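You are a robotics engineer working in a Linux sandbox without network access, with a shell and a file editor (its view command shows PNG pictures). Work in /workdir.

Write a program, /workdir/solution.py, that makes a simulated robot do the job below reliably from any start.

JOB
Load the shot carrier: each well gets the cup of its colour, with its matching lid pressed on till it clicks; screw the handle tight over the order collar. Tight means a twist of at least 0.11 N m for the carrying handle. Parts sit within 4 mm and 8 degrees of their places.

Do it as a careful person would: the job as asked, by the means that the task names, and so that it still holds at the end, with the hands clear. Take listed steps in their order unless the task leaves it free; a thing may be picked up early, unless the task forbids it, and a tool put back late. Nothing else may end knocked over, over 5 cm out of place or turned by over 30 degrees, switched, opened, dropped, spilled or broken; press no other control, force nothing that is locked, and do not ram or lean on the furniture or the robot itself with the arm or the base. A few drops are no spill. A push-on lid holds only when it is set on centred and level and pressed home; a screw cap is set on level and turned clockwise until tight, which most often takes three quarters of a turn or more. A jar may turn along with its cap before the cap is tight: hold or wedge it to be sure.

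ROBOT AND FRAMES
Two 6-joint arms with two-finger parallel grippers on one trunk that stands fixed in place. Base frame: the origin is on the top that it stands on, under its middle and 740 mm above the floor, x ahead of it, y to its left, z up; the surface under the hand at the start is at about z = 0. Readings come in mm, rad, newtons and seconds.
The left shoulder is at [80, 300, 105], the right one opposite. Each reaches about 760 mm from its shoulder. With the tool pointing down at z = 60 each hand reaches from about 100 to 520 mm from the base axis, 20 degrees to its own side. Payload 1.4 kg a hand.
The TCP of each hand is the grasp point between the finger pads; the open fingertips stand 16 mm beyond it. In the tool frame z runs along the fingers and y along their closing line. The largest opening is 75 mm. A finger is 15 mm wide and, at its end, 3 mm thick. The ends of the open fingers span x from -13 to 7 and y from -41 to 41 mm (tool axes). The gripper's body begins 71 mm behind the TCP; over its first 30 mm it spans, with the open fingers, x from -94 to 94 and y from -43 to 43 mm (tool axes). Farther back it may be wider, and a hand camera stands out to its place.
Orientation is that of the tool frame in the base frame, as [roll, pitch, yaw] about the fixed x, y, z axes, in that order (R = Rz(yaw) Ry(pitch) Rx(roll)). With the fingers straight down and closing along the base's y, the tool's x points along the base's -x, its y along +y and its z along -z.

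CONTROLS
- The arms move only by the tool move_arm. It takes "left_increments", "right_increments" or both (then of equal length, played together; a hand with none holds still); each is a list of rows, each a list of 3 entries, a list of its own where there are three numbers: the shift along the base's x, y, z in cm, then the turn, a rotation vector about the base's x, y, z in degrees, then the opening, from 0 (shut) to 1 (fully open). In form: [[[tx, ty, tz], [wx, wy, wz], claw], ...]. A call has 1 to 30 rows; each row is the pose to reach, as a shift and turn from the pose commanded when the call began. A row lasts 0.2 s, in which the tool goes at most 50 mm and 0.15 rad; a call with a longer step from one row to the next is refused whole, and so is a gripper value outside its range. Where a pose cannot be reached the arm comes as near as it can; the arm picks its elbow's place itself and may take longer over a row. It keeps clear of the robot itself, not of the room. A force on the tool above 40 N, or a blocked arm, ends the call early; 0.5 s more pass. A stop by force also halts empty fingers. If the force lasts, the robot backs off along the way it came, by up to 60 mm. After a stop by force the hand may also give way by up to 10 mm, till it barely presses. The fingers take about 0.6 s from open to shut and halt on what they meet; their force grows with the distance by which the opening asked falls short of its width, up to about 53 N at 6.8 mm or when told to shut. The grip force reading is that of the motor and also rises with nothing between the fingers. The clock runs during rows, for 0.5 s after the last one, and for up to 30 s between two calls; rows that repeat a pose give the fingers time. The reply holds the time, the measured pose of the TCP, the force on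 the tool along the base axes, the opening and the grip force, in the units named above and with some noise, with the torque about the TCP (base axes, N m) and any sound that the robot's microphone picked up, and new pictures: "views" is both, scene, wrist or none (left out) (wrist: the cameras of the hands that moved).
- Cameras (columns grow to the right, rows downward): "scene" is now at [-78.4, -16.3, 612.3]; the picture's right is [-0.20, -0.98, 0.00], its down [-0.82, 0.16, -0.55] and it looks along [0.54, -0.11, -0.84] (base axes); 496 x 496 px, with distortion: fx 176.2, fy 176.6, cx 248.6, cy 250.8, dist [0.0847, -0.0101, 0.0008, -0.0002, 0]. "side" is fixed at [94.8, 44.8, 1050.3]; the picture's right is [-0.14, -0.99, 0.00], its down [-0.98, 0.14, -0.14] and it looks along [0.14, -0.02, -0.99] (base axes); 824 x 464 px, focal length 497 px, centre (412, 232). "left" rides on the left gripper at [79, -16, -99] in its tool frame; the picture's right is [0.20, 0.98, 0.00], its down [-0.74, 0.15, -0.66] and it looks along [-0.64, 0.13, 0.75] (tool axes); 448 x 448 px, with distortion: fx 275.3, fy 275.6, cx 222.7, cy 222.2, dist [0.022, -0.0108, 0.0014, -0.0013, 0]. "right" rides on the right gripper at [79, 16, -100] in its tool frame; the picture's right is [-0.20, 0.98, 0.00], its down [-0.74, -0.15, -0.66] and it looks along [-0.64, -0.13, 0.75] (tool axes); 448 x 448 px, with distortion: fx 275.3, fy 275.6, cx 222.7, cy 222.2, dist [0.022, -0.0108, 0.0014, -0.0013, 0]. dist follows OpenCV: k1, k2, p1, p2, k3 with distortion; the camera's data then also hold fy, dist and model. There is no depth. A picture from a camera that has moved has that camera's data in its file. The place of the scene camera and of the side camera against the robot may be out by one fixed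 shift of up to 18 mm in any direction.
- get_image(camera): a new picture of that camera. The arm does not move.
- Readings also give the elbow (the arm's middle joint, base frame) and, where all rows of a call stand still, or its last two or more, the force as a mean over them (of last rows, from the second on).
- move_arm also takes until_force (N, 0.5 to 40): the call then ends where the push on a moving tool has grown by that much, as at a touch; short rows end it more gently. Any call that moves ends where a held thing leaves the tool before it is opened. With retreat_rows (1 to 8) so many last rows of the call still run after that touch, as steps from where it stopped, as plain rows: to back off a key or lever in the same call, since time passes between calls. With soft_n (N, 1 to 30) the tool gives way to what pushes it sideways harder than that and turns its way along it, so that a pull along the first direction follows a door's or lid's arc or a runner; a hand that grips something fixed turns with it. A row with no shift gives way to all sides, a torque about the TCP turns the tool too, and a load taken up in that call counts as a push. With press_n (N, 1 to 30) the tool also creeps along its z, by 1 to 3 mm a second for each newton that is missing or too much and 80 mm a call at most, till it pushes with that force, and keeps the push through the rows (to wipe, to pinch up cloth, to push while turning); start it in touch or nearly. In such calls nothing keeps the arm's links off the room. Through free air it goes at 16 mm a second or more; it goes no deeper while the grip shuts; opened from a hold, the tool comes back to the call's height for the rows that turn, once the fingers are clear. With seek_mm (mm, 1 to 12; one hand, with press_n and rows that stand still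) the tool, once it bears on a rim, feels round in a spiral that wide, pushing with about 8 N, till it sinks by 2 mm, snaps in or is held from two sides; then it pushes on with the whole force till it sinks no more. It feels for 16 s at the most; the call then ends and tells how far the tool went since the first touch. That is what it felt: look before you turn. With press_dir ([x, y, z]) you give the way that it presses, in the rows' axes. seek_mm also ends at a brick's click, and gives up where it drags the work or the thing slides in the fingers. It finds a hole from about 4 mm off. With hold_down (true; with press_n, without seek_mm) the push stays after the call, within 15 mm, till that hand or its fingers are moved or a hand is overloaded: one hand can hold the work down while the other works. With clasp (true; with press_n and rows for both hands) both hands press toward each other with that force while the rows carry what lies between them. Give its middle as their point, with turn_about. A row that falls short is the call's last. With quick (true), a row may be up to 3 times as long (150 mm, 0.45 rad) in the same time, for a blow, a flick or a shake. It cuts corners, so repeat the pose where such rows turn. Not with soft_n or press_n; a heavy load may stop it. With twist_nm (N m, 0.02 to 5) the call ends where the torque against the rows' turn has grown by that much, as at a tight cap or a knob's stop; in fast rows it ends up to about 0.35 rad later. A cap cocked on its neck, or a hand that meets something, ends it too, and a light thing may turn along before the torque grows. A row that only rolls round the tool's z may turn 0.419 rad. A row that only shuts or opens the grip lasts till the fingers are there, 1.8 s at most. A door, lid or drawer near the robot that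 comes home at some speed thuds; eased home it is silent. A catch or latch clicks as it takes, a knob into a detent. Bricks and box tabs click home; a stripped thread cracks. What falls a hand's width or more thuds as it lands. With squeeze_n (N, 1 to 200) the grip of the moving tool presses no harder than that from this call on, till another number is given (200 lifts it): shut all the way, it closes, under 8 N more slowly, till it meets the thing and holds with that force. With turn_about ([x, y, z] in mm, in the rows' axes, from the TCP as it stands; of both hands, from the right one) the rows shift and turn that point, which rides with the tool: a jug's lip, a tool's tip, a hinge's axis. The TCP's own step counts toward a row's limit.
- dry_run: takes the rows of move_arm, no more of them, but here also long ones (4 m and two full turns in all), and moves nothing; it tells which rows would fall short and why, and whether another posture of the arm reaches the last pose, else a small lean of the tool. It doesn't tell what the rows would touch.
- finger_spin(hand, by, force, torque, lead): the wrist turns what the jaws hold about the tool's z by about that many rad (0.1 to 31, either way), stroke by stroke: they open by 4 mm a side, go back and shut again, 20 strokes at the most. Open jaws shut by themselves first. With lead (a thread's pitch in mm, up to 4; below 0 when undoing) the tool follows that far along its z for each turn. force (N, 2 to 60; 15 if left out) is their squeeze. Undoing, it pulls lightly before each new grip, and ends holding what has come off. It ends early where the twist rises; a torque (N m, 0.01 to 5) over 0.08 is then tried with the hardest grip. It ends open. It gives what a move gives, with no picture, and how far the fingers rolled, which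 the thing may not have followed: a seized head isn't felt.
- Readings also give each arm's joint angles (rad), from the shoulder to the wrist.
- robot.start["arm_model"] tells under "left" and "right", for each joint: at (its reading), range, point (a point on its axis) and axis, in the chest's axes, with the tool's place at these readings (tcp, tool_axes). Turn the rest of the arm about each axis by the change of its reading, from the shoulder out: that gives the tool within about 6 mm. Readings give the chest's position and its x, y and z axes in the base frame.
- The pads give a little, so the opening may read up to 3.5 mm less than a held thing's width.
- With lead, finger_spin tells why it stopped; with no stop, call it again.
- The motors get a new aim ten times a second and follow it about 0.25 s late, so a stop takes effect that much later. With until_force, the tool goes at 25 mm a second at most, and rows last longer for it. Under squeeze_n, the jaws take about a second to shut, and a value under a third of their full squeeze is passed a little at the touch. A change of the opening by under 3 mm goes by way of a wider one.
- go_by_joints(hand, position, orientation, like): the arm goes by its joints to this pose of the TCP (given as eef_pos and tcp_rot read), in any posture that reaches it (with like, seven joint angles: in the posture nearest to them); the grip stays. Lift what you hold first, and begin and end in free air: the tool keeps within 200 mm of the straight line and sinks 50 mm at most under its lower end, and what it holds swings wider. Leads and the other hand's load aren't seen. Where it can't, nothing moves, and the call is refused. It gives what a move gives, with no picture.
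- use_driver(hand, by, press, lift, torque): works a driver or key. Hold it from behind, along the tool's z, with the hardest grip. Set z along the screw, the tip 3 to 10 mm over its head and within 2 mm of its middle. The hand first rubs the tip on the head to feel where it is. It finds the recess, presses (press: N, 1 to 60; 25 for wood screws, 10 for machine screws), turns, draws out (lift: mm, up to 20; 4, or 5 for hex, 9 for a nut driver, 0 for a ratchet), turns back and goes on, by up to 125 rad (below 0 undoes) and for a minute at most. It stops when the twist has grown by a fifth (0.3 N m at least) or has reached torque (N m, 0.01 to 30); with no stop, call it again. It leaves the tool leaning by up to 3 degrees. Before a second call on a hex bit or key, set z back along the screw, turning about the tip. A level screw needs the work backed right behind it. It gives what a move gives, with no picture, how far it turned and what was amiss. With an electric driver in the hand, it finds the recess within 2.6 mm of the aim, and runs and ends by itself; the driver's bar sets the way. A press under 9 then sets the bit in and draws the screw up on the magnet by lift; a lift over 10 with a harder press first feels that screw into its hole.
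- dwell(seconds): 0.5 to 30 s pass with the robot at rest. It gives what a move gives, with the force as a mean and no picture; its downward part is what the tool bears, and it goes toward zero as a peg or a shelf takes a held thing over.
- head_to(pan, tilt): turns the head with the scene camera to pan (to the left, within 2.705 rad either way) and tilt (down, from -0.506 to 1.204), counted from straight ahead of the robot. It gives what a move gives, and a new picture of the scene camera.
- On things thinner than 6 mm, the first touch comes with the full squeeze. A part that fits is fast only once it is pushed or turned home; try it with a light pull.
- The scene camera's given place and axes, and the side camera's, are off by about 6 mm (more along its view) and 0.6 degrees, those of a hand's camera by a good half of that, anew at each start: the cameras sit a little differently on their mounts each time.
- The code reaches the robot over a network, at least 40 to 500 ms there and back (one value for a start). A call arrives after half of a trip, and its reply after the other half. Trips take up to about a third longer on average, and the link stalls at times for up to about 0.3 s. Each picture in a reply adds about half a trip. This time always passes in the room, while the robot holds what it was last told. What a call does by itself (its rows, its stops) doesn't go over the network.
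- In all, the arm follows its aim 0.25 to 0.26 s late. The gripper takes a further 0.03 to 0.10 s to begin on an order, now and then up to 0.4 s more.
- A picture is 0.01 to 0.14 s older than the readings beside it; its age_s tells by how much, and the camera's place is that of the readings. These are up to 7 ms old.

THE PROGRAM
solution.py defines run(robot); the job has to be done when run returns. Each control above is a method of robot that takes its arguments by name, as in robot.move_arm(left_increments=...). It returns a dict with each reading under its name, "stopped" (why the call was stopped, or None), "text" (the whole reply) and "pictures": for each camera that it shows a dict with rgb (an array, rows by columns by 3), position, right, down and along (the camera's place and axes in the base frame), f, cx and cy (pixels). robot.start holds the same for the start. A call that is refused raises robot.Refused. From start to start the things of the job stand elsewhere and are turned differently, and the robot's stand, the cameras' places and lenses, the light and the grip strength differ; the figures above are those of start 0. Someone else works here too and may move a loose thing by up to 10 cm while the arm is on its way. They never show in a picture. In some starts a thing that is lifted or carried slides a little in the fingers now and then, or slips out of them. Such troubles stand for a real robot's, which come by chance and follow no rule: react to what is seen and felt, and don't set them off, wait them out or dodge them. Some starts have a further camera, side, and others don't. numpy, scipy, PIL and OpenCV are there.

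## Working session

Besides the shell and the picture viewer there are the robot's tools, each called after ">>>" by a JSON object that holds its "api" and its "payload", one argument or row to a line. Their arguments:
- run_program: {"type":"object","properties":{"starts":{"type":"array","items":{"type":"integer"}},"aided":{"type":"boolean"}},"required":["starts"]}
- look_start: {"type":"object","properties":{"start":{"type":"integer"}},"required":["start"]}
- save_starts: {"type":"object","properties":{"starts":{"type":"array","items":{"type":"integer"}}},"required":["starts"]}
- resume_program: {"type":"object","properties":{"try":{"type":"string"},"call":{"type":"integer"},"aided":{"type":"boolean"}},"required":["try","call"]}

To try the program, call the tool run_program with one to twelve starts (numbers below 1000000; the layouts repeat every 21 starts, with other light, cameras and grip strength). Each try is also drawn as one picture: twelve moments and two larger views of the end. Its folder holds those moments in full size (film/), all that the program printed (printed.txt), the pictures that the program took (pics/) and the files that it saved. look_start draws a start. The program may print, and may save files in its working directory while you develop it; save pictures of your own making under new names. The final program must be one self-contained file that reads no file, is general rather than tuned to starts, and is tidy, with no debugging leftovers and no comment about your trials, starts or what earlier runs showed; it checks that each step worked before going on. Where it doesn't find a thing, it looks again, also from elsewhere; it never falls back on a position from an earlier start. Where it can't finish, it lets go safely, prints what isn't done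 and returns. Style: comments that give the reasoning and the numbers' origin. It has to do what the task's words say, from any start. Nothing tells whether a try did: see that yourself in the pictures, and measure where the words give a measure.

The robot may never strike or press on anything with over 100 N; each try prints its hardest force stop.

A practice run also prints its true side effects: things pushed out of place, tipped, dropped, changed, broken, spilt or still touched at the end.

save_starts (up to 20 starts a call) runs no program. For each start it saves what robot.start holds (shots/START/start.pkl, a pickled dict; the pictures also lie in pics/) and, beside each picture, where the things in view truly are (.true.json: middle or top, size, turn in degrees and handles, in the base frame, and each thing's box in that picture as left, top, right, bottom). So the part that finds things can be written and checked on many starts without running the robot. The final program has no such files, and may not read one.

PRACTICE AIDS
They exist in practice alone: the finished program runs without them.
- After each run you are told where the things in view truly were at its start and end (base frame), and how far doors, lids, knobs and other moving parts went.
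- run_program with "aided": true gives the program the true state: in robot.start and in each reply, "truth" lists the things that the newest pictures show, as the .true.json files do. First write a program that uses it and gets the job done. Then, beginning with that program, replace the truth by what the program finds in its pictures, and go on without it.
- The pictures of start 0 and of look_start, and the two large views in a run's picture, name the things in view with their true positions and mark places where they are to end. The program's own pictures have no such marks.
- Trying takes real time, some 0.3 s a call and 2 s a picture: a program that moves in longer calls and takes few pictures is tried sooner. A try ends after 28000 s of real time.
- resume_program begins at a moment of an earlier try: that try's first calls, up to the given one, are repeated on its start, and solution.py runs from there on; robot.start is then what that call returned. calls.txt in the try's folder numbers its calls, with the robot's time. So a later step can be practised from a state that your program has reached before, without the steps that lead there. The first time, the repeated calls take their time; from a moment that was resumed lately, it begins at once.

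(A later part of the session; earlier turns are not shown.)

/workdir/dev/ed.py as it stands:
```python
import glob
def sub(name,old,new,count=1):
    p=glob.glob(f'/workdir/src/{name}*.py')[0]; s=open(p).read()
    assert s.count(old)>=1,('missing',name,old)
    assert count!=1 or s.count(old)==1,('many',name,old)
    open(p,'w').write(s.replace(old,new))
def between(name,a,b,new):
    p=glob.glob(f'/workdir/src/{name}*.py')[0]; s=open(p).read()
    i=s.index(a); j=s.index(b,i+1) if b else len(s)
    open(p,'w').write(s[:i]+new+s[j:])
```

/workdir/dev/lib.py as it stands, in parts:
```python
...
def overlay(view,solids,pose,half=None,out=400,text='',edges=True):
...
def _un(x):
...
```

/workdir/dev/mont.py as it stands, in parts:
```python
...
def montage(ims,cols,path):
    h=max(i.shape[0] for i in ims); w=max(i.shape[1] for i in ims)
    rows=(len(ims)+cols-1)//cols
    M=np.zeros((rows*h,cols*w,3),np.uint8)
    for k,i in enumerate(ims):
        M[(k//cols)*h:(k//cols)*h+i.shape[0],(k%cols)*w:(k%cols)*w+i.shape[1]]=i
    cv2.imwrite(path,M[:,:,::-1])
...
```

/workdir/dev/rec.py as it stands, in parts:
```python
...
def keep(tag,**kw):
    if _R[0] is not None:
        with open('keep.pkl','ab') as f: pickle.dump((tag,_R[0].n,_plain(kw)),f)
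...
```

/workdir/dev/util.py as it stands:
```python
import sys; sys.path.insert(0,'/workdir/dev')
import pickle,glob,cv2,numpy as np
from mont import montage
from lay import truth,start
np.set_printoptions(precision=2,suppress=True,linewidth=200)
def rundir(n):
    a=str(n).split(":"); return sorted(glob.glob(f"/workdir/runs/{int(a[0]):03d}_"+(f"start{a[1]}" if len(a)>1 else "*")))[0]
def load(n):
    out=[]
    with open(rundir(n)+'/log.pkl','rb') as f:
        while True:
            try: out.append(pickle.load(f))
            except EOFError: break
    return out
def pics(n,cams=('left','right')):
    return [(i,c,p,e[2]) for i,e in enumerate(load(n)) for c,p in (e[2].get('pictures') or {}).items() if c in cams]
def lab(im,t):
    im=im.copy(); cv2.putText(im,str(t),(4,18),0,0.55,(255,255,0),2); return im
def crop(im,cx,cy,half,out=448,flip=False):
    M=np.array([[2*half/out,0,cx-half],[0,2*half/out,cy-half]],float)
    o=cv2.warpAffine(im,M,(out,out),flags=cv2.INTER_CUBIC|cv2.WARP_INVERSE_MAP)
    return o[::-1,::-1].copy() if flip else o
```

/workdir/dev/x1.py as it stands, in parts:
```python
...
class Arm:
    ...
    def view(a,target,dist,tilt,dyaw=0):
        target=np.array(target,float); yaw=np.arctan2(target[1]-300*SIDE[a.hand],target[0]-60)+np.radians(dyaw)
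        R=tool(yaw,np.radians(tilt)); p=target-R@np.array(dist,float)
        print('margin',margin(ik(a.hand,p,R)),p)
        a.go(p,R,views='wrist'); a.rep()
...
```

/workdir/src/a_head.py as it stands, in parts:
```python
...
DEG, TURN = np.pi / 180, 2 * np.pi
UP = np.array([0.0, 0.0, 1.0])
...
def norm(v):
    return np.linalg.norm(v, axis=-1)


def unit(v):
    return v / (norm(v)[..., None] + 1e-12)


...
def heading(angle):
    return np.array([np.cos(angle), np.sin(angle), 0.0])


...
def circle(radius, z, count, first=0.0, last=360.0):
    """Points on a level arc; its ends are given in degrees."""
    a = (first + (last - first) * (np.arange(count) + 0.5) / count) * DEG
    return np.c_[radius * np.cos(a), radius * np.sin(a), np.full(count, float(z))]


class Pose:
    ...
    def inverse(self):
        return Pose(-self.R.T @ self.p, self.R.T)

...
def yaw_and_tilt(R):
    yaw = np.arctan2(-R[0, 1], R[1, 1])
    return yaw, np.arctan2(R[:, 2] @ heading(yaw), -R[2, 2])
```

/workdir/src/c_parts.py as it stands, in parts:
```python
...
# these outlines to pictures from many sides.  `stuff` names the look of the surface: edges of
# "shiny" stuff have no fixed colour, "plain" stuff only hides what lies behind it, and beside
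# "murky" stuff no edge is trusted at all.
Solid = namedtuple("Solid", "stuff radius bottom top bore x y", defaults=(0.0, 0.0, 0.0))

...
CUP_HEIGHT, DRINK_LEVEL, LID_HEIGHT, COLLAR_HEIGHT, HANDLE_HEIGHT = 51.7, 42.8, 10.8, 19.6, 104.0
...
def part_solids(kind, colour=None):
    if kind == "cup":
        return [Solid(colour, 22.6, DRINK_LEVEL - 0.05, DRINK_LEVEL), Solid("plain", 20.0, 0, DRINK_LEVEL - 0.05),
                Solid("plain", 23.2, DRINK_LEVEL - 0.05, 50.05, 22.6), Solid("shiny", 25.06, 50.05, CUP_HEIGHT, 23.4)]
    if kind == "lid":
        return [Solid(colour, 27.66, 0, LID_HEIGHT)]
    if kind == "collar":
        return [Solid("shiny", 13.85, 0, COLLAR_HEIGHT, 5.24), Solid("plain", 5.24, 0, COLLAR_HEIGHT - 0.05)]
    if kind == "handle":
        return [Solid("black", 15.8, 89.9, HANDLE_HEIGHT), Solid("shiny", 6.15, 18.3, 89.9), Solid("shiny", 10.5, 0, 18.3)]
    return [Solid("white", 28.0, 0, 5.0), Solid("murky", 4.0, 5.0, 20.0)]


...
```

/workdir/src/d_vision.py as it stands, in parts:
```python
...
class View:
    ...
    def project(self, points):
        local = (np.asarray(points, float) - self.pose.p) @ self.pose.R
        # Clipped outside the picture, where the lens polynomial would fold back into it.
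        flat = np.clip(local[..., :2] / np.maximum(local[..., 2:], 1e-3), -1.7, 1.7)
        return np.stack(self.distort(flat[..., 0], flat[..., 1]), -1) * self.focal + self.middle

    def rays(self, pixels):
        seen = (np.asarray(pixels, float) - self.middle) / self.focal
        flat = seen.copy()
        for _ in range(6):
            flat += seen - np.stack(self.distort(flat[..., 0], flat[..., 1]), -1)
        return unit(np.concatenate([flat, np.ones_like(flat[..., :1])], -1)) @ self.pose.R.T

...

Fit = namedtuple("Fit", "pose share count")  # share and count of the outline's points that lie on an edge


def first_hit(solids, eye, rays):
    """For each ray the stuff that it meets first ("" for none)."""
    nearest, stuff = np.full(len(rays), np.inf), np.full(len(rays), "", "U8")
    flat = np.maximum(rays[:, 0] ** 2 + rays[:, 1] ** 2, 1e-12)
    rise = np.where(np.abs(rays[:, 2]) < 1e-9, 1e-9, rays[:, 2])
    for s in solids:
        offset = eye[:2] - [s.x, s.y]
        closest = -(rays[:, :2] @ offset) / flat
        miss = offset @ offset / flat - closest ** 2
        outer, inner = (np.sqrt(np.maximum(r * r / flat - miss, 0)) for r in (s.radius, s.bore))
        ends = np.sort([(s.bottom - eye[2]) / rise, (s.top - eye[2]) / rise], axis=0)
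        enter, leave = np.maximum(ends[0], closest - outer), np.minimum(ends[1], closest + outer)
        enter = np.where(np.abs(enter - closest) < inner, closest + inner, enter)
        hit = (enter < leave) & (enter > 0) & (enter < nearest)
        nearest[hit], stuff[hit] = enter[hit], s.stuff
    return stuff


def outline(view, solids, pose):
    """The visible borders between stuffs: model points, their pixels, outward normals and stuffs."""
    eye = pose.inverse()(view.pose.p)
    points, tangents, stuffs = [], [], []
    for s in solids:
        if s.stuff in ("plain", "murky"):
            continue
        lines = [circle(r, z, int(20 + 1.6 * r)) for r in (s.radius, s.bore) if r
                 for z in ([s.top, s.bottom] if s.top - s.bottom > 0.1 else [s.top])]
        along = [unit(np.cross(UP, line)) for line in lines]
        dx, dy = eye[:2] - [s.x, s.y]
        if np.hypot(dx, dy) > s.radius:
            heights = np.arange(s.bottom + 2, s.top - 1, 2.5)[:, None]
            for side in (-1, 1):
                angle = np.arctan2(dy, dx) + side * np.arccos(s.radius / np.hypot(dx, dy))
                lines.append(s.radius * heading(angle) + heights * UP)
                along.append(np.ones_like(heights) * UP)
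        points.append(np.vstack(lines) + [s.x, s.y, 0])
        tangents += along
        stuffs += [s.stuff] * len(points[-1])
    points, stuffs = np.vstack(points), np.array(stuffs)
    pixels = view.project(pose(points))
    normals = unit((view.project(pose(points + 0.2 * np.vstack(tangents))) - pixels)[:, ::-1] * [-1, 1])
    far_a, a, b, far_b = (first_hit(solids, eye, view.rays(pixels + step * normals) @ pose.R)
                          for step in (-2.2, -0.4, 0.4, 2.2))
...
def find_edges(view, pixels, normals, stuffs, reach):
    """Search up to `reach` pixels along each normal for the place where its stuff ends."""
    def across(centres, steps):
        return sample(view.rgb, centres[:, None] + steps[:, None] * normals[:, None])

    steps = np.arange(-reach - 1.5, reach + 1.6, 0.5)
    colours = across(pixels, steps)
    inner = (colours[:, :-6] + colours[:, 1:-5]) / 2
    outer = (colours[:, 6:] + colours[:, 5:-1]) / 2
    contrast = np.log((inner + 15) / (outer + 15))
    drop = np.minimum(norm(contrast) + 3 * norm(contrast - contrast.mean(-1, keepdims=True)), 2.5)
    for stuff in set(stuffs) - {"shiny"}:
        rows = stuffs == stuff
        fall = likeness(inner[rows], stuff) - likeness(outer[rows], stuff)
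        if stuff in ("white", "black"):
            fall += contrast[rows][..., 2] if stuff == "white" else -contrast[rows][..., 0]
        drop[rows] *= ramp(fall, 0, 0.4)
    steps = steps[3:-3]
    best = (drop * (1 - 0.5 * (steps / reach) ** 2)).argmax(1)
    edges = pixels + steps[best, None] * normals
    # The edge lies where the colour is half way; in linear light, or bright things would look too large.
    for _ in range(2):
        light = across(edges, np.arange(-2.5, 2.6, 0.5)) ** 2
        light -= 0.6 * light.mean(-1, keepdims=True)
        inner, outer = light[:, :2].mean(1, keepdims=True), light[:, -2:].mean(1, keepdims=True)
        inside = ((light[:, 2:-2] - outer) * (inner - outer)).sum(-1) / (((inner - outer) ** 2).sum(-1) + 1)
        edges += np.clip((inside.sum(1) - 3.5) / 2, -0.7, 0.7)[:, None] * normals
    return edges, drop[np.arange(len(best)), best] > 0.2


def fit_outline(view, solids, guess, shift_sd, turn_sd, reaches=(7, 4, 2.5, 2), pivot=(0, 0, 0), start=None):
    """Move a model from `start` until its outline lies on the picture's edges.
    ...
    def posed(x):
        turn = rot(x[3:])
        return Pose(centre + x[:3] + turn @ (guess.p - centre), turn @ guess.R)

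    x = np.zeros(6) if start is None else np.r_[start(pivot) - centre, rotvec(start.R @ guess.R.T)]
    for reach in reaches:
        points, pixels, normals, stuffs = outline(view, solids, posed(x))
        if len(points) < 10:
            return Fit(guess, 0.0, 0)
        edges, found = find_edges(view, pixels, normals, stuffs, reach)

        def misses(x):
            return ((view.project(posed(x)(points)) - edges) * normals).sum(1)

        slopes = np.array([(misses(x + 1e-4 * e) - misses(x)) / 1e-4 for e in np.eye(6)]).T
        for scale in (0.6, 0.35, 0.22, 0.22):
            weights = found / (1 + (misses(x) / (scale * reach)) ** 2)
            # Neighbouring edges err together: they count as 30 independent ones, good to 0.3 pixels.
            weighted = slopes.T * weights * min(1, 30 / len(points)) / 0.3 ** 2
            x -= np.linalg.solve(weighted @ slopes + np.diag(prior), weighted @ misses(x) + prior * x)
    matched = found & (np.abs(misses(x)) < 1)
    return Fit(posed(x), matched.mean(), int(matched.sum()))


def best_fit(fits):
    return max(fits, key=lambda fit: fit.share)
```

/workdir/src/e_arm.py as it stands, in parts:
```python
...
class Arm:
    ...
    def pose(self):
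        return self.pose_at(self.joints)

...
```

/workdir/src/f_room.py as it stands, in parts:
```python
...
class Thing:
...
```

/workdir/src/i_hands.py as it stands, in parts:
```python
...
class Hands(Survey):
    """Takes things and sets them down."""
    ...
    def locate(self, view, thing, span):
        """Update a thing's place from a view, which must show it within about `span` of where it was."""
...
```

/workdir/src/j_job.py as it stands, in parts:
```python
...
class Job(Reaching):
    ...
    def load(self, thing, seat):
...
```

```bash
cd /workdir; cp -r src src_027; cd dev; cat > /tmp/e.py <<'E'
from ed import *
sub('c_','"stuff radius bottom top bore x y", defaults=(0.0, 0.0, 0.0))','"stuff radius bottom top bore x y taper", defaults=(0.0, 0.0, 0.0, 0.0))')
sub('d_','''    flat = np.maximum(rays[:, 0] ** 2 + rays[:, 1] ** 2, 1e-12)
''','')
sub('d_','''        closest = -(rays[:, :2] @ offset) / flat
        miss = offset @ offset / flat - closest ** 2
        outer, inner = (np.sqrt(np.maximum(r * r / flat - miss, 0)) for r in (s.radius, s.bore))
''','''        radius = radius_at(s, eye[2])
        flat = np.maximum(rays[:, 0] ** 2 + rays[:, 1] ** 2 - (s.taper * rise) ** 2, 1e-9)
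        closest = (radius * s.taper * rise - rays[:, :2] @ offset) / flat
        miss = offset @ offset / flat - closest ** 2
        outer, inner = (np.sqrt(np.maximum(r * r / flat - miss, 0)) for r in (radius, s.bore))
''')
sub('d_','''def first_hit(''','''def radius_at(solid, height):
    return solid.radius - solid.taper * (solid.top - height)


def first_hit(''')
sub('d_','''        lines = [circle(r, z, int(20 + 1.6 * r)) for r in (s.radius, s.bore) if r
                 for z in ([s.top, s.bottom] if s.top - s.bottom > 0.1 else [s.top])]
''','''        lines = [circle(r, z, int(20 + 1.6 * r)) for z in ([s.top, s.bottom] if s.top - s.bottom > 0.1 else [s.top])
                 for r in (radius_at(s, z), s.bore) if r]
''')
sub('d_','if np.hypot(dx, dy) > s.radius:','if np.hypot(dx, dy) > radius_at(s, eye[2]):')
sub('d_','''np.arccos(s.radius / np.hypot(dx, dy))
                lines.append(s.radius * heading(angle) + heights * UP)
                along.append(np.ones_like(heights) * UP)''','''np.arccos(radius_at(s, eye[2]) / np.hypot(dx, dy))
                lines.append(radius_at(s, heights) * heading(angle) + heights * UP)
                along.append(np.ones_like(heights) * (UP + s.taper * heading(angle)))''')
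E
PYTHONPATH=. python3 /tmp/e.py
cat > cache.py <<'E'
# cache the kept locate/grip views of cups and handles
from lib import *
import os
out={'cup':[],'handle':[]}
for d in sorted(glob.glob('/workdir/runs/02[4-7]_*')):
    r=os.path.basename(d); run='%d:%s'%(int(r[:3]),r.split('start')[1])
    if not os.path.exists(d+'/keep.pkl'): continue
    with open(d+'/keep.pkl','rb') as f:
        while True:
            try: tag,n,kw=pickle.load(f)
            except EOFError: break
            if tag in('locate','grip') and kw['name'].split()[-1] in out: out[kw['name'].split()[-1]].append((run,tag,n,kw))
for k,v in out.items(): pickle.dump(v,open(f'/workdir/out/cache_{k}.pkl','wb')); print(k,len(v))
E
python3 cache.py
cat >> lib.py <<'E'
def cached(kind,test=lambda run,tag,n:True):
    for run,tag,n,kw in pickle.load(open(f'/workdir/out/cache_{kind}.pkl','rb')):
        if test(run,tag,n): yield _types.SimpleNamespace(run=run,tag=tag,n=n,**_un(kw))
E
cat > t47.py <<'E'
from lib import *
ims=[]; seen=set()
for k in cached('cup',lambda r,t,n:t=='grip'):
    c=k.name.split()[0]; tilt=round(yaw_and_tilt(k.guess.R.T)[1]/DEG/15)
    if (c,tilt) in seen or k.n%3 or k.run=='27:105': continue
    seen.add((c,tilt)); b=part_solids('cup',c)
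    sol=[Solid(c,22.6,2,DRINK_LEVEL,taper=0.1),b[3]]
    ims.append(overlay(k.view,sol,k.pose,out=400,text=f'{k.run} {k.n}',edges=False))
montage(ims[:12],4,'../out/m.png')
E
python3 t47.py
```

```text
cup 644
handle 270
```

View /workdir/out/m.png

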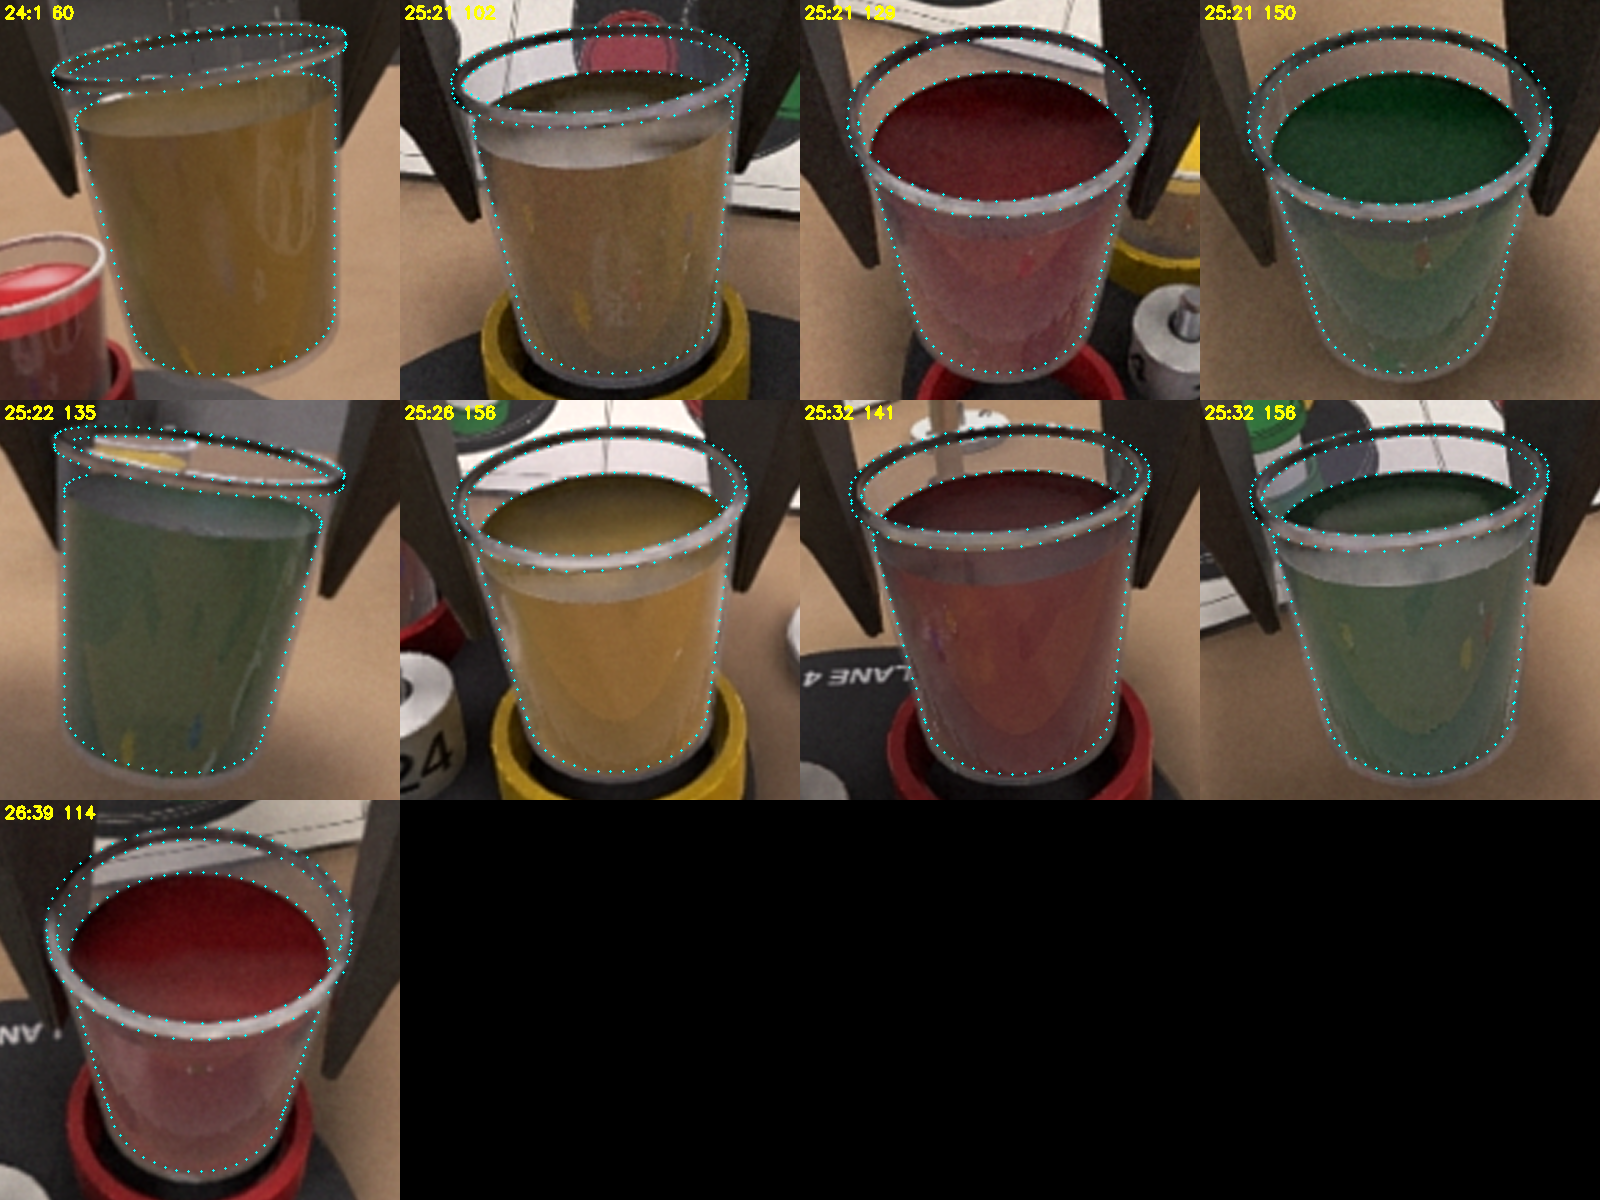

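```bash
cd /workdir/dev; sed -i 's/set(stuffs) - {"shiny"}/set(stuffs) - {"shiny", "clear"}/' ../src/d_vision.py; cat > t48.py <<'E'
from lib import *
def model(c,r=23.6,tp=0.1,b=0.5):
    o=part_solids('cup',c)
    return [o[0],Solid('clear',r,b,DRINK_LEVEL-.05,taper=tp),Solid('clear',r+.3,DRINK_LEVEL-.05,50.05,22.6),o[-1]]
rows=[]
for k in cached('cup'):
    if k.run=='27:105' or k.tag!='locate': continue
    c=k.name.split()[0]; sol=model(c)
    f=fit_outline(k.view,sol,k.pose,3,0,(3,2,2))
    if f.share<0.55: continue
    pts,px,n,st=outline(k.view,sol,f.pose); e,found=find_edges(k.view,px,n,st,2.5)
    d=((e-px)*n).sum(1)*norm(f.pose(pts)-k.view.pose.p)/275
    for p,dd,ff,s in zip(pts,d,found,st): rows.append((str(s) if s in('clear','shiny') else 'drink',round(float(p[2]),1),round(float(norm(p[:2])),1),dd,ff))
import collections
g=collections.defaultdict(list)
for r in rows: g[r[:3]].append(r[3:])
for k in sorted(g):
    a=np.array(g[k]); d=a[a[:,1]>0,0]
    if len(d)>20: print(k,len(a),f'found {a[:,1].mean():.2f}',np.percentile(d,[25,50,75]).round(2))
E
time python3 t48.py
```

```text
('clear', 0.5, 19.4) 6227 found 1.00 [-0.2   0.04  0.32]
('clear', 2.5, 19.6) 532 found 0.99 [-0.45 -0.18  0.04]
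('clear', 5.0, 19.8) 532 found 0.99 [-0.52 -0.22  0.  ]
('clear', 7.5, 20.1) 532 found 0.99 [-0.56 -0.22 -0.01]
('clear', 10.0, 20.3) 532 found 0.99 [-0.61 -0.25 -0.03]
('clear', 12.5, 20.6) 532 found 0.99 [-0.6  -0.26 -0.03]
('clear', 15.0, 20.8) 532 found 0.99 [-0.59 -0.25 -0.03]
('clear', 17.5, 21.1) 532 found 0.99 [-0.6  -0.25 -0.04]
('clear', 20.0, 21.3) 532 found 0.98 [-0.59 -0.27 -0.03]
('clear', 22.5, 21.6) 532 found 0.98 [-0.64 -0.33 -0.08]
('clear', 25.0, 21.8) 532 found 0.98 [-0.64 -0.39 -0.16]
('clear', 27.5, 22.1) 532 found 0.98 [-0.69 -0.39 -0.11]
('clear', 30.0, 22.3) 532 found 1.00 [-0.62 -0.37 -0.14]
('clear', 32.5, 22.6) 531 found 1.00 [-0.52 -0.31 -0.12]
('clear', 35.0, 22.8) 531 found 1.00 [-0.57 -0.26 -0.07]
('clear', 37.5, 23.1) 501 found 1.00 [-0.77 -0.27 -0.03]
('clear', 40.0, 23.3) 373 found 1.00 [-0.72 -0.26 -0.  ]
('clear', 42.8, 22.6) 6935 found 1.00 [-0.11 -0.01  0.09]
('clear', 42.8, 23.6) 326 found 1.00 [-0.33  0.21  0.51]
('clear', 42.8, 23.9) 1265 found 1.00 [-0.93 -0.48 -0.09]
('clear', 44.8, 23.9) 92 found 1.00 [-0.39 -0.2  -0.02]
('clear', 47.2, 23.9) 26 found 1.00 [-0.24  0.06  0.23]
('clear', 50.0, 22.6) 518 found 0.99 [-0.01  0.18  0.53]
('clear', 50.0, 23.9) 1040 found 1.00 [-0.29 -0.16  0.01]
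('drink', 42.8, 22.6) 6673 found 0.97 [-0.11 -0.02  0.07]
('shiny', 50.0, 23.4) 8353 found 1.00 [-0.56 -0.02  0.13]
('shiny', 50.0, 25.1) 6932 found 1.00 [-0.29 -0.09  0.13]
('shiny', 51.7, 23.4) 5813 found 1.00 [-0.26 -0.11  0.02]
('shiny', 51.7, 25.1) 9449 found 1.00 [-0.1   0.09  0.25]
real	0m9.387s
user	0m9.250s
sys	0m0.235s
```

```bash
cd /workdir/dev; cat > t49.py <<'E'
from lib import *
import collections
def models(c):
    o=part_solids('cup',c); DL=DRINK_LEVEL
    return {'old':o,
     'cone+clear':[o[0],Solid('clear',23.35,.2,DL-.05,taper=.097),Solid('clear',23.7,DL-.05,50.05,22.6),o[-1]],
     'cone+plain':[o[0],Solid('shiny',23.35,.2,DL-.05,taper=.097),Solid('plain',23.2,DL-.05,50.05,22.6),o[-1]],
     'cone only':[o[0],Solid('clear',23.35,.2,DL-.05,taper=.097),o[-1]],
     'low cone':[o[0],Solid('clear',23.0,.2,DL-4,taper=.097),Solid('clear',22.5,DL-4,DL-.05),o[-1]]}
seqs=[]; last=None
for k in cached('cup'):
    if k.tag=='locate' and k.span==15: seqs.append([])
    seqs[-1].append(k)
res=collections.defaultdict(list)
for ks in seqs:
    L=[k for k in ks if k.tag=='locate']; G=[k for k in ks if k.tag=='grip'][:4]
    if len(L)!=3 or not G: continue
    c=ks[0].name.split()[0]; g=G[0].guess; tilt=yaw_and_tilt(g.R.T)[1]/DEG
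    line=f'{ks[0].run:7}{c:7}{tilt:3.0f}'
    for name,sol in models(c).items():
        t=Thing('cup',c,L[0].guess.p); t.solids=sol; P=[]; S=[]
        for k in L:
            try: S.append(Hands.locate(None,k.view,t,k.span))
            except Failed: S.append(0)
            P.append(t.place.copy())
        fs=[]; st=g
        for k in G: f=fit_outline(k.view,sol,g,(2,.5,2),np.array([1,3,1])*DEG,pivot=51*UP,start=st); st=f.pose; fs.append(f)
        X=np.array([g.R.T@(f.pose.p-g.p) for f in fs])[:,0]
        r=[min(S),norm(P[1]-P[0]),norm(P[2]-P[1]),min(f.share for f in fs),X.mean(),X.std()]
        line+=' | %.2f %4.1f %4.1f g%.2f %5.1f~%.1f'%tuple(r)
        if not(ks[0].run=='27:105' and tilt>35): res[name].append(r)
    if tilt>27: print(line)
for n,a in res.items(): a=np.array(a); print(f'{n:11}','mean',a.mean(0),'sd',a.std(0),'min',a.min(0),'max',a.max(0))
E
time python3 t49.py
```

```text
24:1   yellow  40 | 0.80  1.0  1.0 g0.78   0.5~0.4 | 0.72  2.5  2.0 g0.82   1.4~1.1 | 0.71  1.6  1.0 g0.78   1.6~1.1 | 0.66  1.1  1.5 g0.70   1.4~1.2 | 0.70  1.1  0.7 g0.66   1.7~1.2
25:21  yellow  30 | 0.87  1.2  0.7 g0.75   1.2~0.4 | 0.86  1.3  0.8 g0.77   1.7~1.7 | 0.80  1.2  0.7 g0.75   1.7~1.8 | 0.74  1.2  0.7 g0.69   1.7~1.7 | 0.73  1.2  0.8 g0.65   1.7~1.7
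25:22  green   40 | 0.77  0.9  1.0 g0.83   1.1~0.2 | 0.84  0.9  1.4 g0.83   0.7~1.6 | 0.83  0.9  1.3 g0.78   0.9~1.5 | 0.76  0.9  1.3 g0.73   0.7~1.6 | 0.77  0.9  1.3 g0.72   0.7~1.6
25:22  yellow  40 | 0.72  1.1  1.6 g0.72   2.3~0.8 | 0.77  0.5  1.9 g0.70   4.0~2.0 | 0.81  1.4  1.2 g0.67   2.5~2.4 | 0.73  1.4  2.3 g0.60   3.2~2.9 | 0.71  0.7  1.3 g0.67   2.2~1.9
25:23  yellow  30 | 0.83  0.5  1.9 g0.73  -0.2~1.3 | 0.81  1.2  1.9 g0.80   0.4~1.3 | 0.79  1.2  1.7 g0.79   0.7~1.6 | 0.72  1.1  2.8 g0.69   0.7~1.6 | 0.71  0.4  0.7 g0.67   0.7~1.5
25:40  yellow  35 | 0.88  0.8  3.8 g0.84  -0.9~0.2 | 0.83  1.2  2.3 g0.81  -2.1~2.0 | 0.83  1.2  1.9 g0.77  -2.1~2.1 | 0.71  1.0  2.4 g0.70  -2.1~2.1 | 0.67  0.7  2.3 g0.68  -2.1~2.1
26:22  green   40 | 0.82  2.0  0.5 g0.79  -0.2~0.3 | 0.87  2.1  1.0 g0.74   0.4~1.6 | 0.82  2.0  0.8 g0.79   0.4~1.5 | 0.77  2.1  0.7 g0.72   0.3~1.6 | 0.78  2.0  0.6 g0.70   0.4~1.6
26:22  yellow  39 | 0.77  1.3  1.8 g0.52  -2.8~1.5 | 0.72  1.3  2.5 g0.62  -2.7~2.5 | 0.67  1.4  1.3 g0.74   0.9~1.4 | 0.59  1.4  1.6 g0.46  -2.5~2.3 | 0.68  1.4  0.7 g0.66   0.5~1.6
26:56  green   30 | 0.89  1.4  1.8 g0.77  -2.2~0.2 | 0.84  1.3  1.6 g0.79  -1.0~1.3 | 0.78  1.3  1.6 g0.76  -1.1~1.3 | 0.74  1.3  1.6 g0.67  -1.0~1.3 | 0.73  1.3  1.5 g0.68  -1.0~1.4
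27:105 yellow  40 | 0.66  1.8 11.9 g0.55  -9.5~1.4 | 0.74  3.2  0.7 g0.57  -9.7~2.3 | 0.74  3.9  0.9 g0.60  -9.4~2.6 | 0.64  3.1  0.9 g0.50  -9.8~2.4 | 0.65  3.4  0.9 g0.42  -9.7~2.5
27:106 green   40 | 0.82  1.0  1.4 g0.68   1.3~0.7 | 0.83  1.1  1.3 g0.72   1.7~1.6 | 0.80  1.1  1.2 g0.79   1.6~1.6 | 0.76  1.1  1.3 g0.71   1.7~1.6 | 0.77  1.0  1.2 g0.72   1.7~1.5
27:106 yellow  40 | 0.57  1.0  5.9 g0.81  -7.0~0.7 | 0.57  1.3  2.9 g0.77  -6.0~1.5 | 0.57  1.1  1.1 g0.73  -5.3~1.3 | 0.51  1.6  3.3 g0.68  -5.8~1.4 | 0.55  1.4  1.4 g0.66  -5.5~1.3
27:107 yellow  30 | 0.83  0.5  0.8 g0.79   0.7~0.3 | 0.84  0.5  0.9 g0.77   0.1~1.2 | 0.81  2.0  1.3 g0.73   0.5~1.3 | 0.75  0.5  1.1 g0.66   0.2~1.1 | 0.75  0.6  0.9 g0.60   0.0~1.2
27:109 green   30 | 0.87  0.8  0.7 g0.76   2.6~0.8 | 0.91  0.7  0.8 g0.83   1.1~0.0 | 0.87  0.7  0.8 g0.79   1.1~0.1 | 0.81  0.7  0.8 g0.68   1.1~0.0 | 0.78  0.7  0.9 g0.71   1.1~0.0
old         mean [0.85 1.06 0.97 0.81 0.35 0.46] sd [0.07 2.22 0.73 0.09 1.54 0.66] min [ 0.57  0.09  0.18  0.25 -7.    0.05] max [ 0.97 21.08  5.94  0.92  8.03  5.53]
cone+clear  mean [0.83 0.99 0.92 0.8  0.55 0.78] sd [0.08 1.02 0.88 0.08 1.29 0.65] min [ 0.57  0.07  0.13  0.33 -5.96  0.02] max [0.94 6.74 7.49 0.91 4.05 3.08]
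cone+plain  mean [0.78 0.95 1.35 0.76 0.72 0.9 ] sd [0.08 0.72 1.49 0.06 1.18 0.61] min [ 0.54  0.06  0.16  0.37 -5.29  0.02] max [0.89 5.16 8.13 0.85 2.86 3.16]
cone only   mean [0.76 1.08 0.97 0.69 0.61 0.9 ] sd [0.11 1.39 0.62 0.07 1.29 0.66] min [ 0.    0.16  0.11  0.45 -5.85  0.01] max [ 0.87 11.91  3.52  0.82  3.63  3.23]
low cone    mean [0.75 0.92 1.04 0.71 0.58 0.79] sd [0.1  1.29 1.27 0.07 1.13 0.61] min [ 0.    0.07  0.13  0.4  -5.52  0.02] max [ 0.87 12.14  7.31  0.83  2.86  3.12]
real	2m57.260s
user	2m55.074s
sys	0m2.300s
```

```bash
cd /workdir/dev; cat > t50.py <<'E'
from lib import *
import collections
def models(c):
    o=part_solids('cup',c); DL=DRINK_LEVEL
    up=Solid('clear',23.7,DL-.05,50.05,22.6)
    return {'old':o,
     'b.2':[o[0],Solid('clear',23.35,.2,DL-.05,taper=.097),up,o[-1]],
     'b.8':[o[0],Solid('clear',23.35,.8,DL-.05,taper=.097),up,o[-1]],
     'murky':[o[0],Solid('clear',23.35,3,DL-.05,taper=.097),Solid('murky',19.5,0,3),up,o[-1]]}
seqs=[]; last=None
for k in cached('cup'):
    if k.tag=='locate' and k.span==15: seqs.append([])
    seqs[-1].append(k)
res=collections.defaultdict(list)
for ks in seqs:
    G=[k for k in ks if k.tag=='grip'][:4]
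    if len(G)<3: continue
    c=ks[0].name.split()[0]; g=G[0].guess; tilt=yaw_and_tilt(g.R.T)[1]/DEG
    if ks[0].run=='27:105' and tilt>35: continue
    line=f'{ks[0].run:7}{c:7}{tilt:3.0f}'
    for name,sol in models(c).items():
        fs=[]; st=g
        for k in G: f=fit_outline(k.view,sol,g,(2,.5,2),np.array([1,3,1])*DEG,pivot=51*UP,start=st); st=f.pose; fs.append(f)
        X=np.array([g.R.T@(f.pose.p-g.p) for f in fs])[:,0]
        res[name,tilt>22].append([*X[:3],*[f.share for f in fs[:3]]]); line+=' | '+' '.join('%4.1f'%x for x in X[:3])
    if tilt>27: print(line)
for n,a in sorted(res.items()): a=np.array(a); print(n,'median',np.median(a,0),'iqr/1.35',(np.percentile(a,75,0)-np.percentile(a,25,0))/1.35,'sd',a.std(0)[:3])
E
time python3 t50.py
```

```text
24:1   yellow  40 |  1.1  0.3  0.3 |  1.8  3.1  0.5 |  0.8  2.1  0.5 |  1.0  0.6  0.7
25:21  yellow  30 |  1.0  1.0  0.9 |  3.5  3.3  0.1 |  2.5  2.6 -0.6 |  0.3  0.6 -0.1
25:22  green   40 |  1.1  1.3  0.9 |  3.4 -0.1 -0.4 |  2.3  0.1 -0.9 |  0.9  0.5 -0.4
25:22  yellow  40 |  2.9  3.1  2.1 |  6.6  5.4  2.0 |  5.6  4.6  1.1 |  2.5  3.2  2.6
25:23  yellow  30 | -2.4  0.6  0.3 |  2.4  0.8 -0.7 |  1.4  0.9 -1.2 | -2.0 -0.1  0.2
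25:40  yellow  35 | -1.1 -0.7 -0.8 | -0.0 -0.2 -4.3 | -0.8 -1.0 -4.9 | -0.6 -0.4 -1.2
26:22  green   40 |  0.3 -0.4 -0.2 |  3.2 -0.3 -0.6 |  2.1 -0.8 -1.2 |  0.6 -0.2 -0.8
26:22  yellow  39 | -0.2 -3.8 -3.1 | -0.1 -0.6 -3.9 | -1.3 -1.5 -1.8 | -1.6 -1.9 -3.6
26:56  green   30 | -2.0 -2.5 -2.2 |  1.3 -1.7 -1.8 |  0.4 -2.2 -2.4 | -0.0 -1.6 -1.9
27:106 green   40 |  1.3  0.2  1.6 |  4.3  1.4  0.6 |  3.3  1.0 -0.0 |  3.1  1.9  0.5
27:106 yellow  40 | -6.1 -7.7 -7.5 | -4.4 -4.6 -7.4 | -5.4 -5.5 -6.6 | -7.4 -7.1 -6.7
27:107 yellow  30 |  1.2  0.4  0.7 |  2.2 -0.2 -0.8 |  1.2  0.2 -1.2 | -2.1 -0.4 -0.3
27:109 green   30 |  2.9  2.5  3.6 |  1.1  1.1  1.1 |  0.4  0.8  0.5 |  1.2  1.0  1.3
('b.2', np.False_) median [1.14 0.27 0.2  0.82 0.87 0.89] iqr/1.35 [1.65 0.8  0.78 0.07 0.04 0.04] sd [1.35 1.09 1.15]
('b.2', np.True_) median [ 2.55  0.69 -0.13  0.79  0.83  0.85] iqr/1.35 [1.79 1.3  1.02 0.06 0.04 0.02] sd [2.2  1.97 2.26]
('b.8', np.False_) median [ 1.18 -0.12 -0.11  0.83  0.87  0.88] iqr/1.35 [1.5  0.83 0.76 0.05 0.04 0.04] sd [1.27 1.13 1.12]
('b.8', np.True_) median [ 1.46  0.25 -0.77  0.78  0.83  0.84] iqr/1.35 [1.4  1.58 1.16 0.04 0.05 0.02] sd [2.18 2.02 1.92]
('murky', np.False_) median [0.09 0.27 0.06 0.85 0.86 0.87] iqr/1.35 [0.73 1.07 0.74 0.04 0.04 0.04] sd [1.08 1.45 1.68]
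('murky', np.True_) median [0.18 0.16 0.04 0.83 0.86 0.84] iqr/1.35 [1.17 0.86 1.11 0.05 0.04 0.03] sd [2.19 1.96 1.96]
('old', np.False_) median [0.21 0.23 0.28 0.87 0.86 0.88] iqr/1.35 [0.81 0.95 0.81 0.04 0.04 0.05] sd [1.39 2.02 1.57]
('old', np.True_) median [0.86 0.33 0.63 0.81 0.82 0.82] iqr/1.35 [1.13 1.2  1.11 0.05 0.06 0.05] sd [2.   2.38 2.32]
real	0m28.060s
user	0m26.724s
sys	0m1.499s
```

```bash
cd /workdir/dev; cat > /tmp/e.py <<'E'
from ed import *
sub('d_','{"shiny", "clear"}','{"shiny", "pale"}')
sub('d_','''Fit = namedtuple("Fit", "pose share count")  # share and count of the outline's points that lie on an edge''',
'''# Share and count of the outline's points that lie on an edge; merit is that share, less for an unlikely pose.
Fit = namedtuple("Fit", "pose share count merit")''')
sub('d_','return Fit(guess, 0.0, 0)','return Fit(guess, 0.0, 0, 0.0)')
sub('d_','matched.mean(), int(matched.sum()))','matched.mean(), int(matched.sum()), matched.mean() - 0.01 * prior @ x ** 2)')
sub('d_','key=lambda fit: fit.share','key=lambda fit: fit.merit')
sub('c_','''        return [Solid(colour, 22.6, DRINK_LEVEL - 0.05, DRINK_LEVEL), Solid("plain", 20.0, 0, DRINK_LEVEL - 0.05),
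                Solid("plain", 23.2, DRINK_LEVEL - 0.05, 50.05, 22.6), Solid("shiny", 25.06, 50.05, CUP_HEIGHT, 23.4)]''',
'''        return [Solid(colour, 22.6, DRINK_LEVEL - 0.05, DRINK_LEVEL), Solid("pale", 23.35, 0.5, DRINK_LEVEL - 0.05, taper=0.097),
                Solid("pale", 23.7, DRINK_LEVEL - 0.05, 50.05, 22.6), Solid("shiny", 25.06, 50.05, CUP_HEIGHT, 23.4)]''')
sub('c_','''# "shiny" stuff have no fixed colour, "plain" stuff only hides what lies behind it, and beside
# "murky" stuff no edge is trusted at all.''','''# "shiny" and "pale" stuff have no fixed colour, "plain" stuff only hides what lies behind it, and
# beside "murky" stuff no edge is trusted at all.''')
E
PYTHONPATH=. python3 /tmp/e.py
cat > t51.py <<'E'
from lib import *
import collections
o=part_solids('handle')
sol=[o[0],o[1],Solid('shiny',10.5,0,18.25),Solid('pale',10.5,18.25,18.3)]
rows=[]; ims=[]
for i,k in enumerate(cached('handle')):
    if k.run=='27:109' and k.n>275: continue
    f=fit_outline(k.view,sol,k.pose,3,0,(3,2,2))
    pts,px,n,st=outline(k.view,sol,f.pose); e,found=find_edges(k.view,px,n,st,2.5)
    d=((e-px)*n).sum(1)*norm(f.pose(pts)-k.view.pose.p)/275
    eye=unit(f.pose.inverse()(k.view.pose.p)[:2]); side=np.round(unit(pts[:,:2])@eye)
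    for p,dd,ff,s,sd in zip(pts,d,found,st,side): rows.append((str(s),round(float(p[2]),1) if p[2] in(0,18.25,18.3,89.9,104) else int(p[2]//18*18+9),round(float(norm(p[:2])),1),int(sd),dd,ff))
    if i%22==0:
        c=k.view.project(f.pose(12*UP)); h=28; im=crop(k.view.rgb.clip(0,255).astype(np.uint8),c[0],c[1],h,260)
        for x,y in (px-c+h)*260/(2*h): cv2.circle(im,(int(round(x)),int(round(y))),1,(0,255,255),-1)
        ims.append(im[::-1,::-1].copy())
montage(ims[:12],6,'../out/m.png')
g=collections.defaultdict(list)
for r in rows: g[r[:4]].append(r[4:])
for k in sorted(g):
    a=np.array(g[k]); d=a[a[:,1]>0,0]
    if len(d)>150: print(k,len(a),f'found {a[:,1].mean():.2f}',np.percentile(d,[25,50,75]).round(2))
E
python3 t51.py
```

```text
('black', 89.9, 15.8, 0) 2058 found 0.92 [-0.69 -0.29  0.13]
('black', 89.9, 15.8, 1) 3905 found 0.99 [-0.3  -0.04  0.16]
('black', 99, 15.8, 0) 2625 found 0.92 [-0.35 -0.09  0.2 ]
('black', 104.0, 15.8, -1) 3937 found 0.93 [-0.04  0.17  0.39]
('black', 104.0, 15.8, 0) 2990 found 0.96 [-0.62 -0.31 -0.04]
('pale', 18.3, 10.5, -1) 812 found 0.99 [-0.28 -0.03  0.2 ]
('pale', 18.3, 10.5, 0) 2513 found 0.99 [-0.09  0.11  0.36]
('pale', 18.3, 10.5, 1) 3063 found 0.99 [0.16 0.39 0.71]
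('shiny', 0.0, 10.5, 0) 1855 found 0.93 [-0.26  0.08  0.57]
('shiny', 0.0, 10.5, 1) 2699 found 0.95 [-1.01 -0.66 -0.26]
('shiny', 9, 10.5, 0) 2254 found 0.92 [-0.98  0.08  0.53]
('shiny', 18.2, 10.5, 1) 3062 found 0.99 [-0.68 -0.36 -0.12]
('shiny', 18.3, 6.1, 0) 831 found 0.99 [-0.82 -0.32 -0.02]
('shiny', 18.3, 6.1, 1) 592 found 0.96 [-0.63 -0.25  0.11]
('shiny', 18.3, 6.2, 0) 895 found 0.97 [-1.   -0.48 -0.12]
('shiny', 18.3, 6.2, 1) 1970 found 0.98 [-0.59 -0.19  0.11]
('shiny', 27, 6.1, 0) 959 found 0.96 [-0.64 -0.35 -0.08]
('shiny', 27, 6.2, 0) 2489 found 0.96 [-0.6  -0.29 -0.03]
('shiny', 45, 6.1, 0) 1028 found 0.95 [-0.38 -0.22 -0.05]
('shiny', 45, 6.2, 0) 2653 found 0.91 [-0.38 -0.21 -0.04]
('shiny', 63, 6.1, 0) 1004 found 0.97 [-0.35 -0.2  -0.09]
('shiny', 63, 6.2, 0) 2611 found 0.93 [-0.36 -0.22 -0.09]
('shiny', 81, 6.1, 0) 474 found 1.00 [-0.39 -0.23 -0.11]
('shiny', 81, 6.2, 0) 1155 found 0.98 [-0.38 -0.22 -0.1 ]
```

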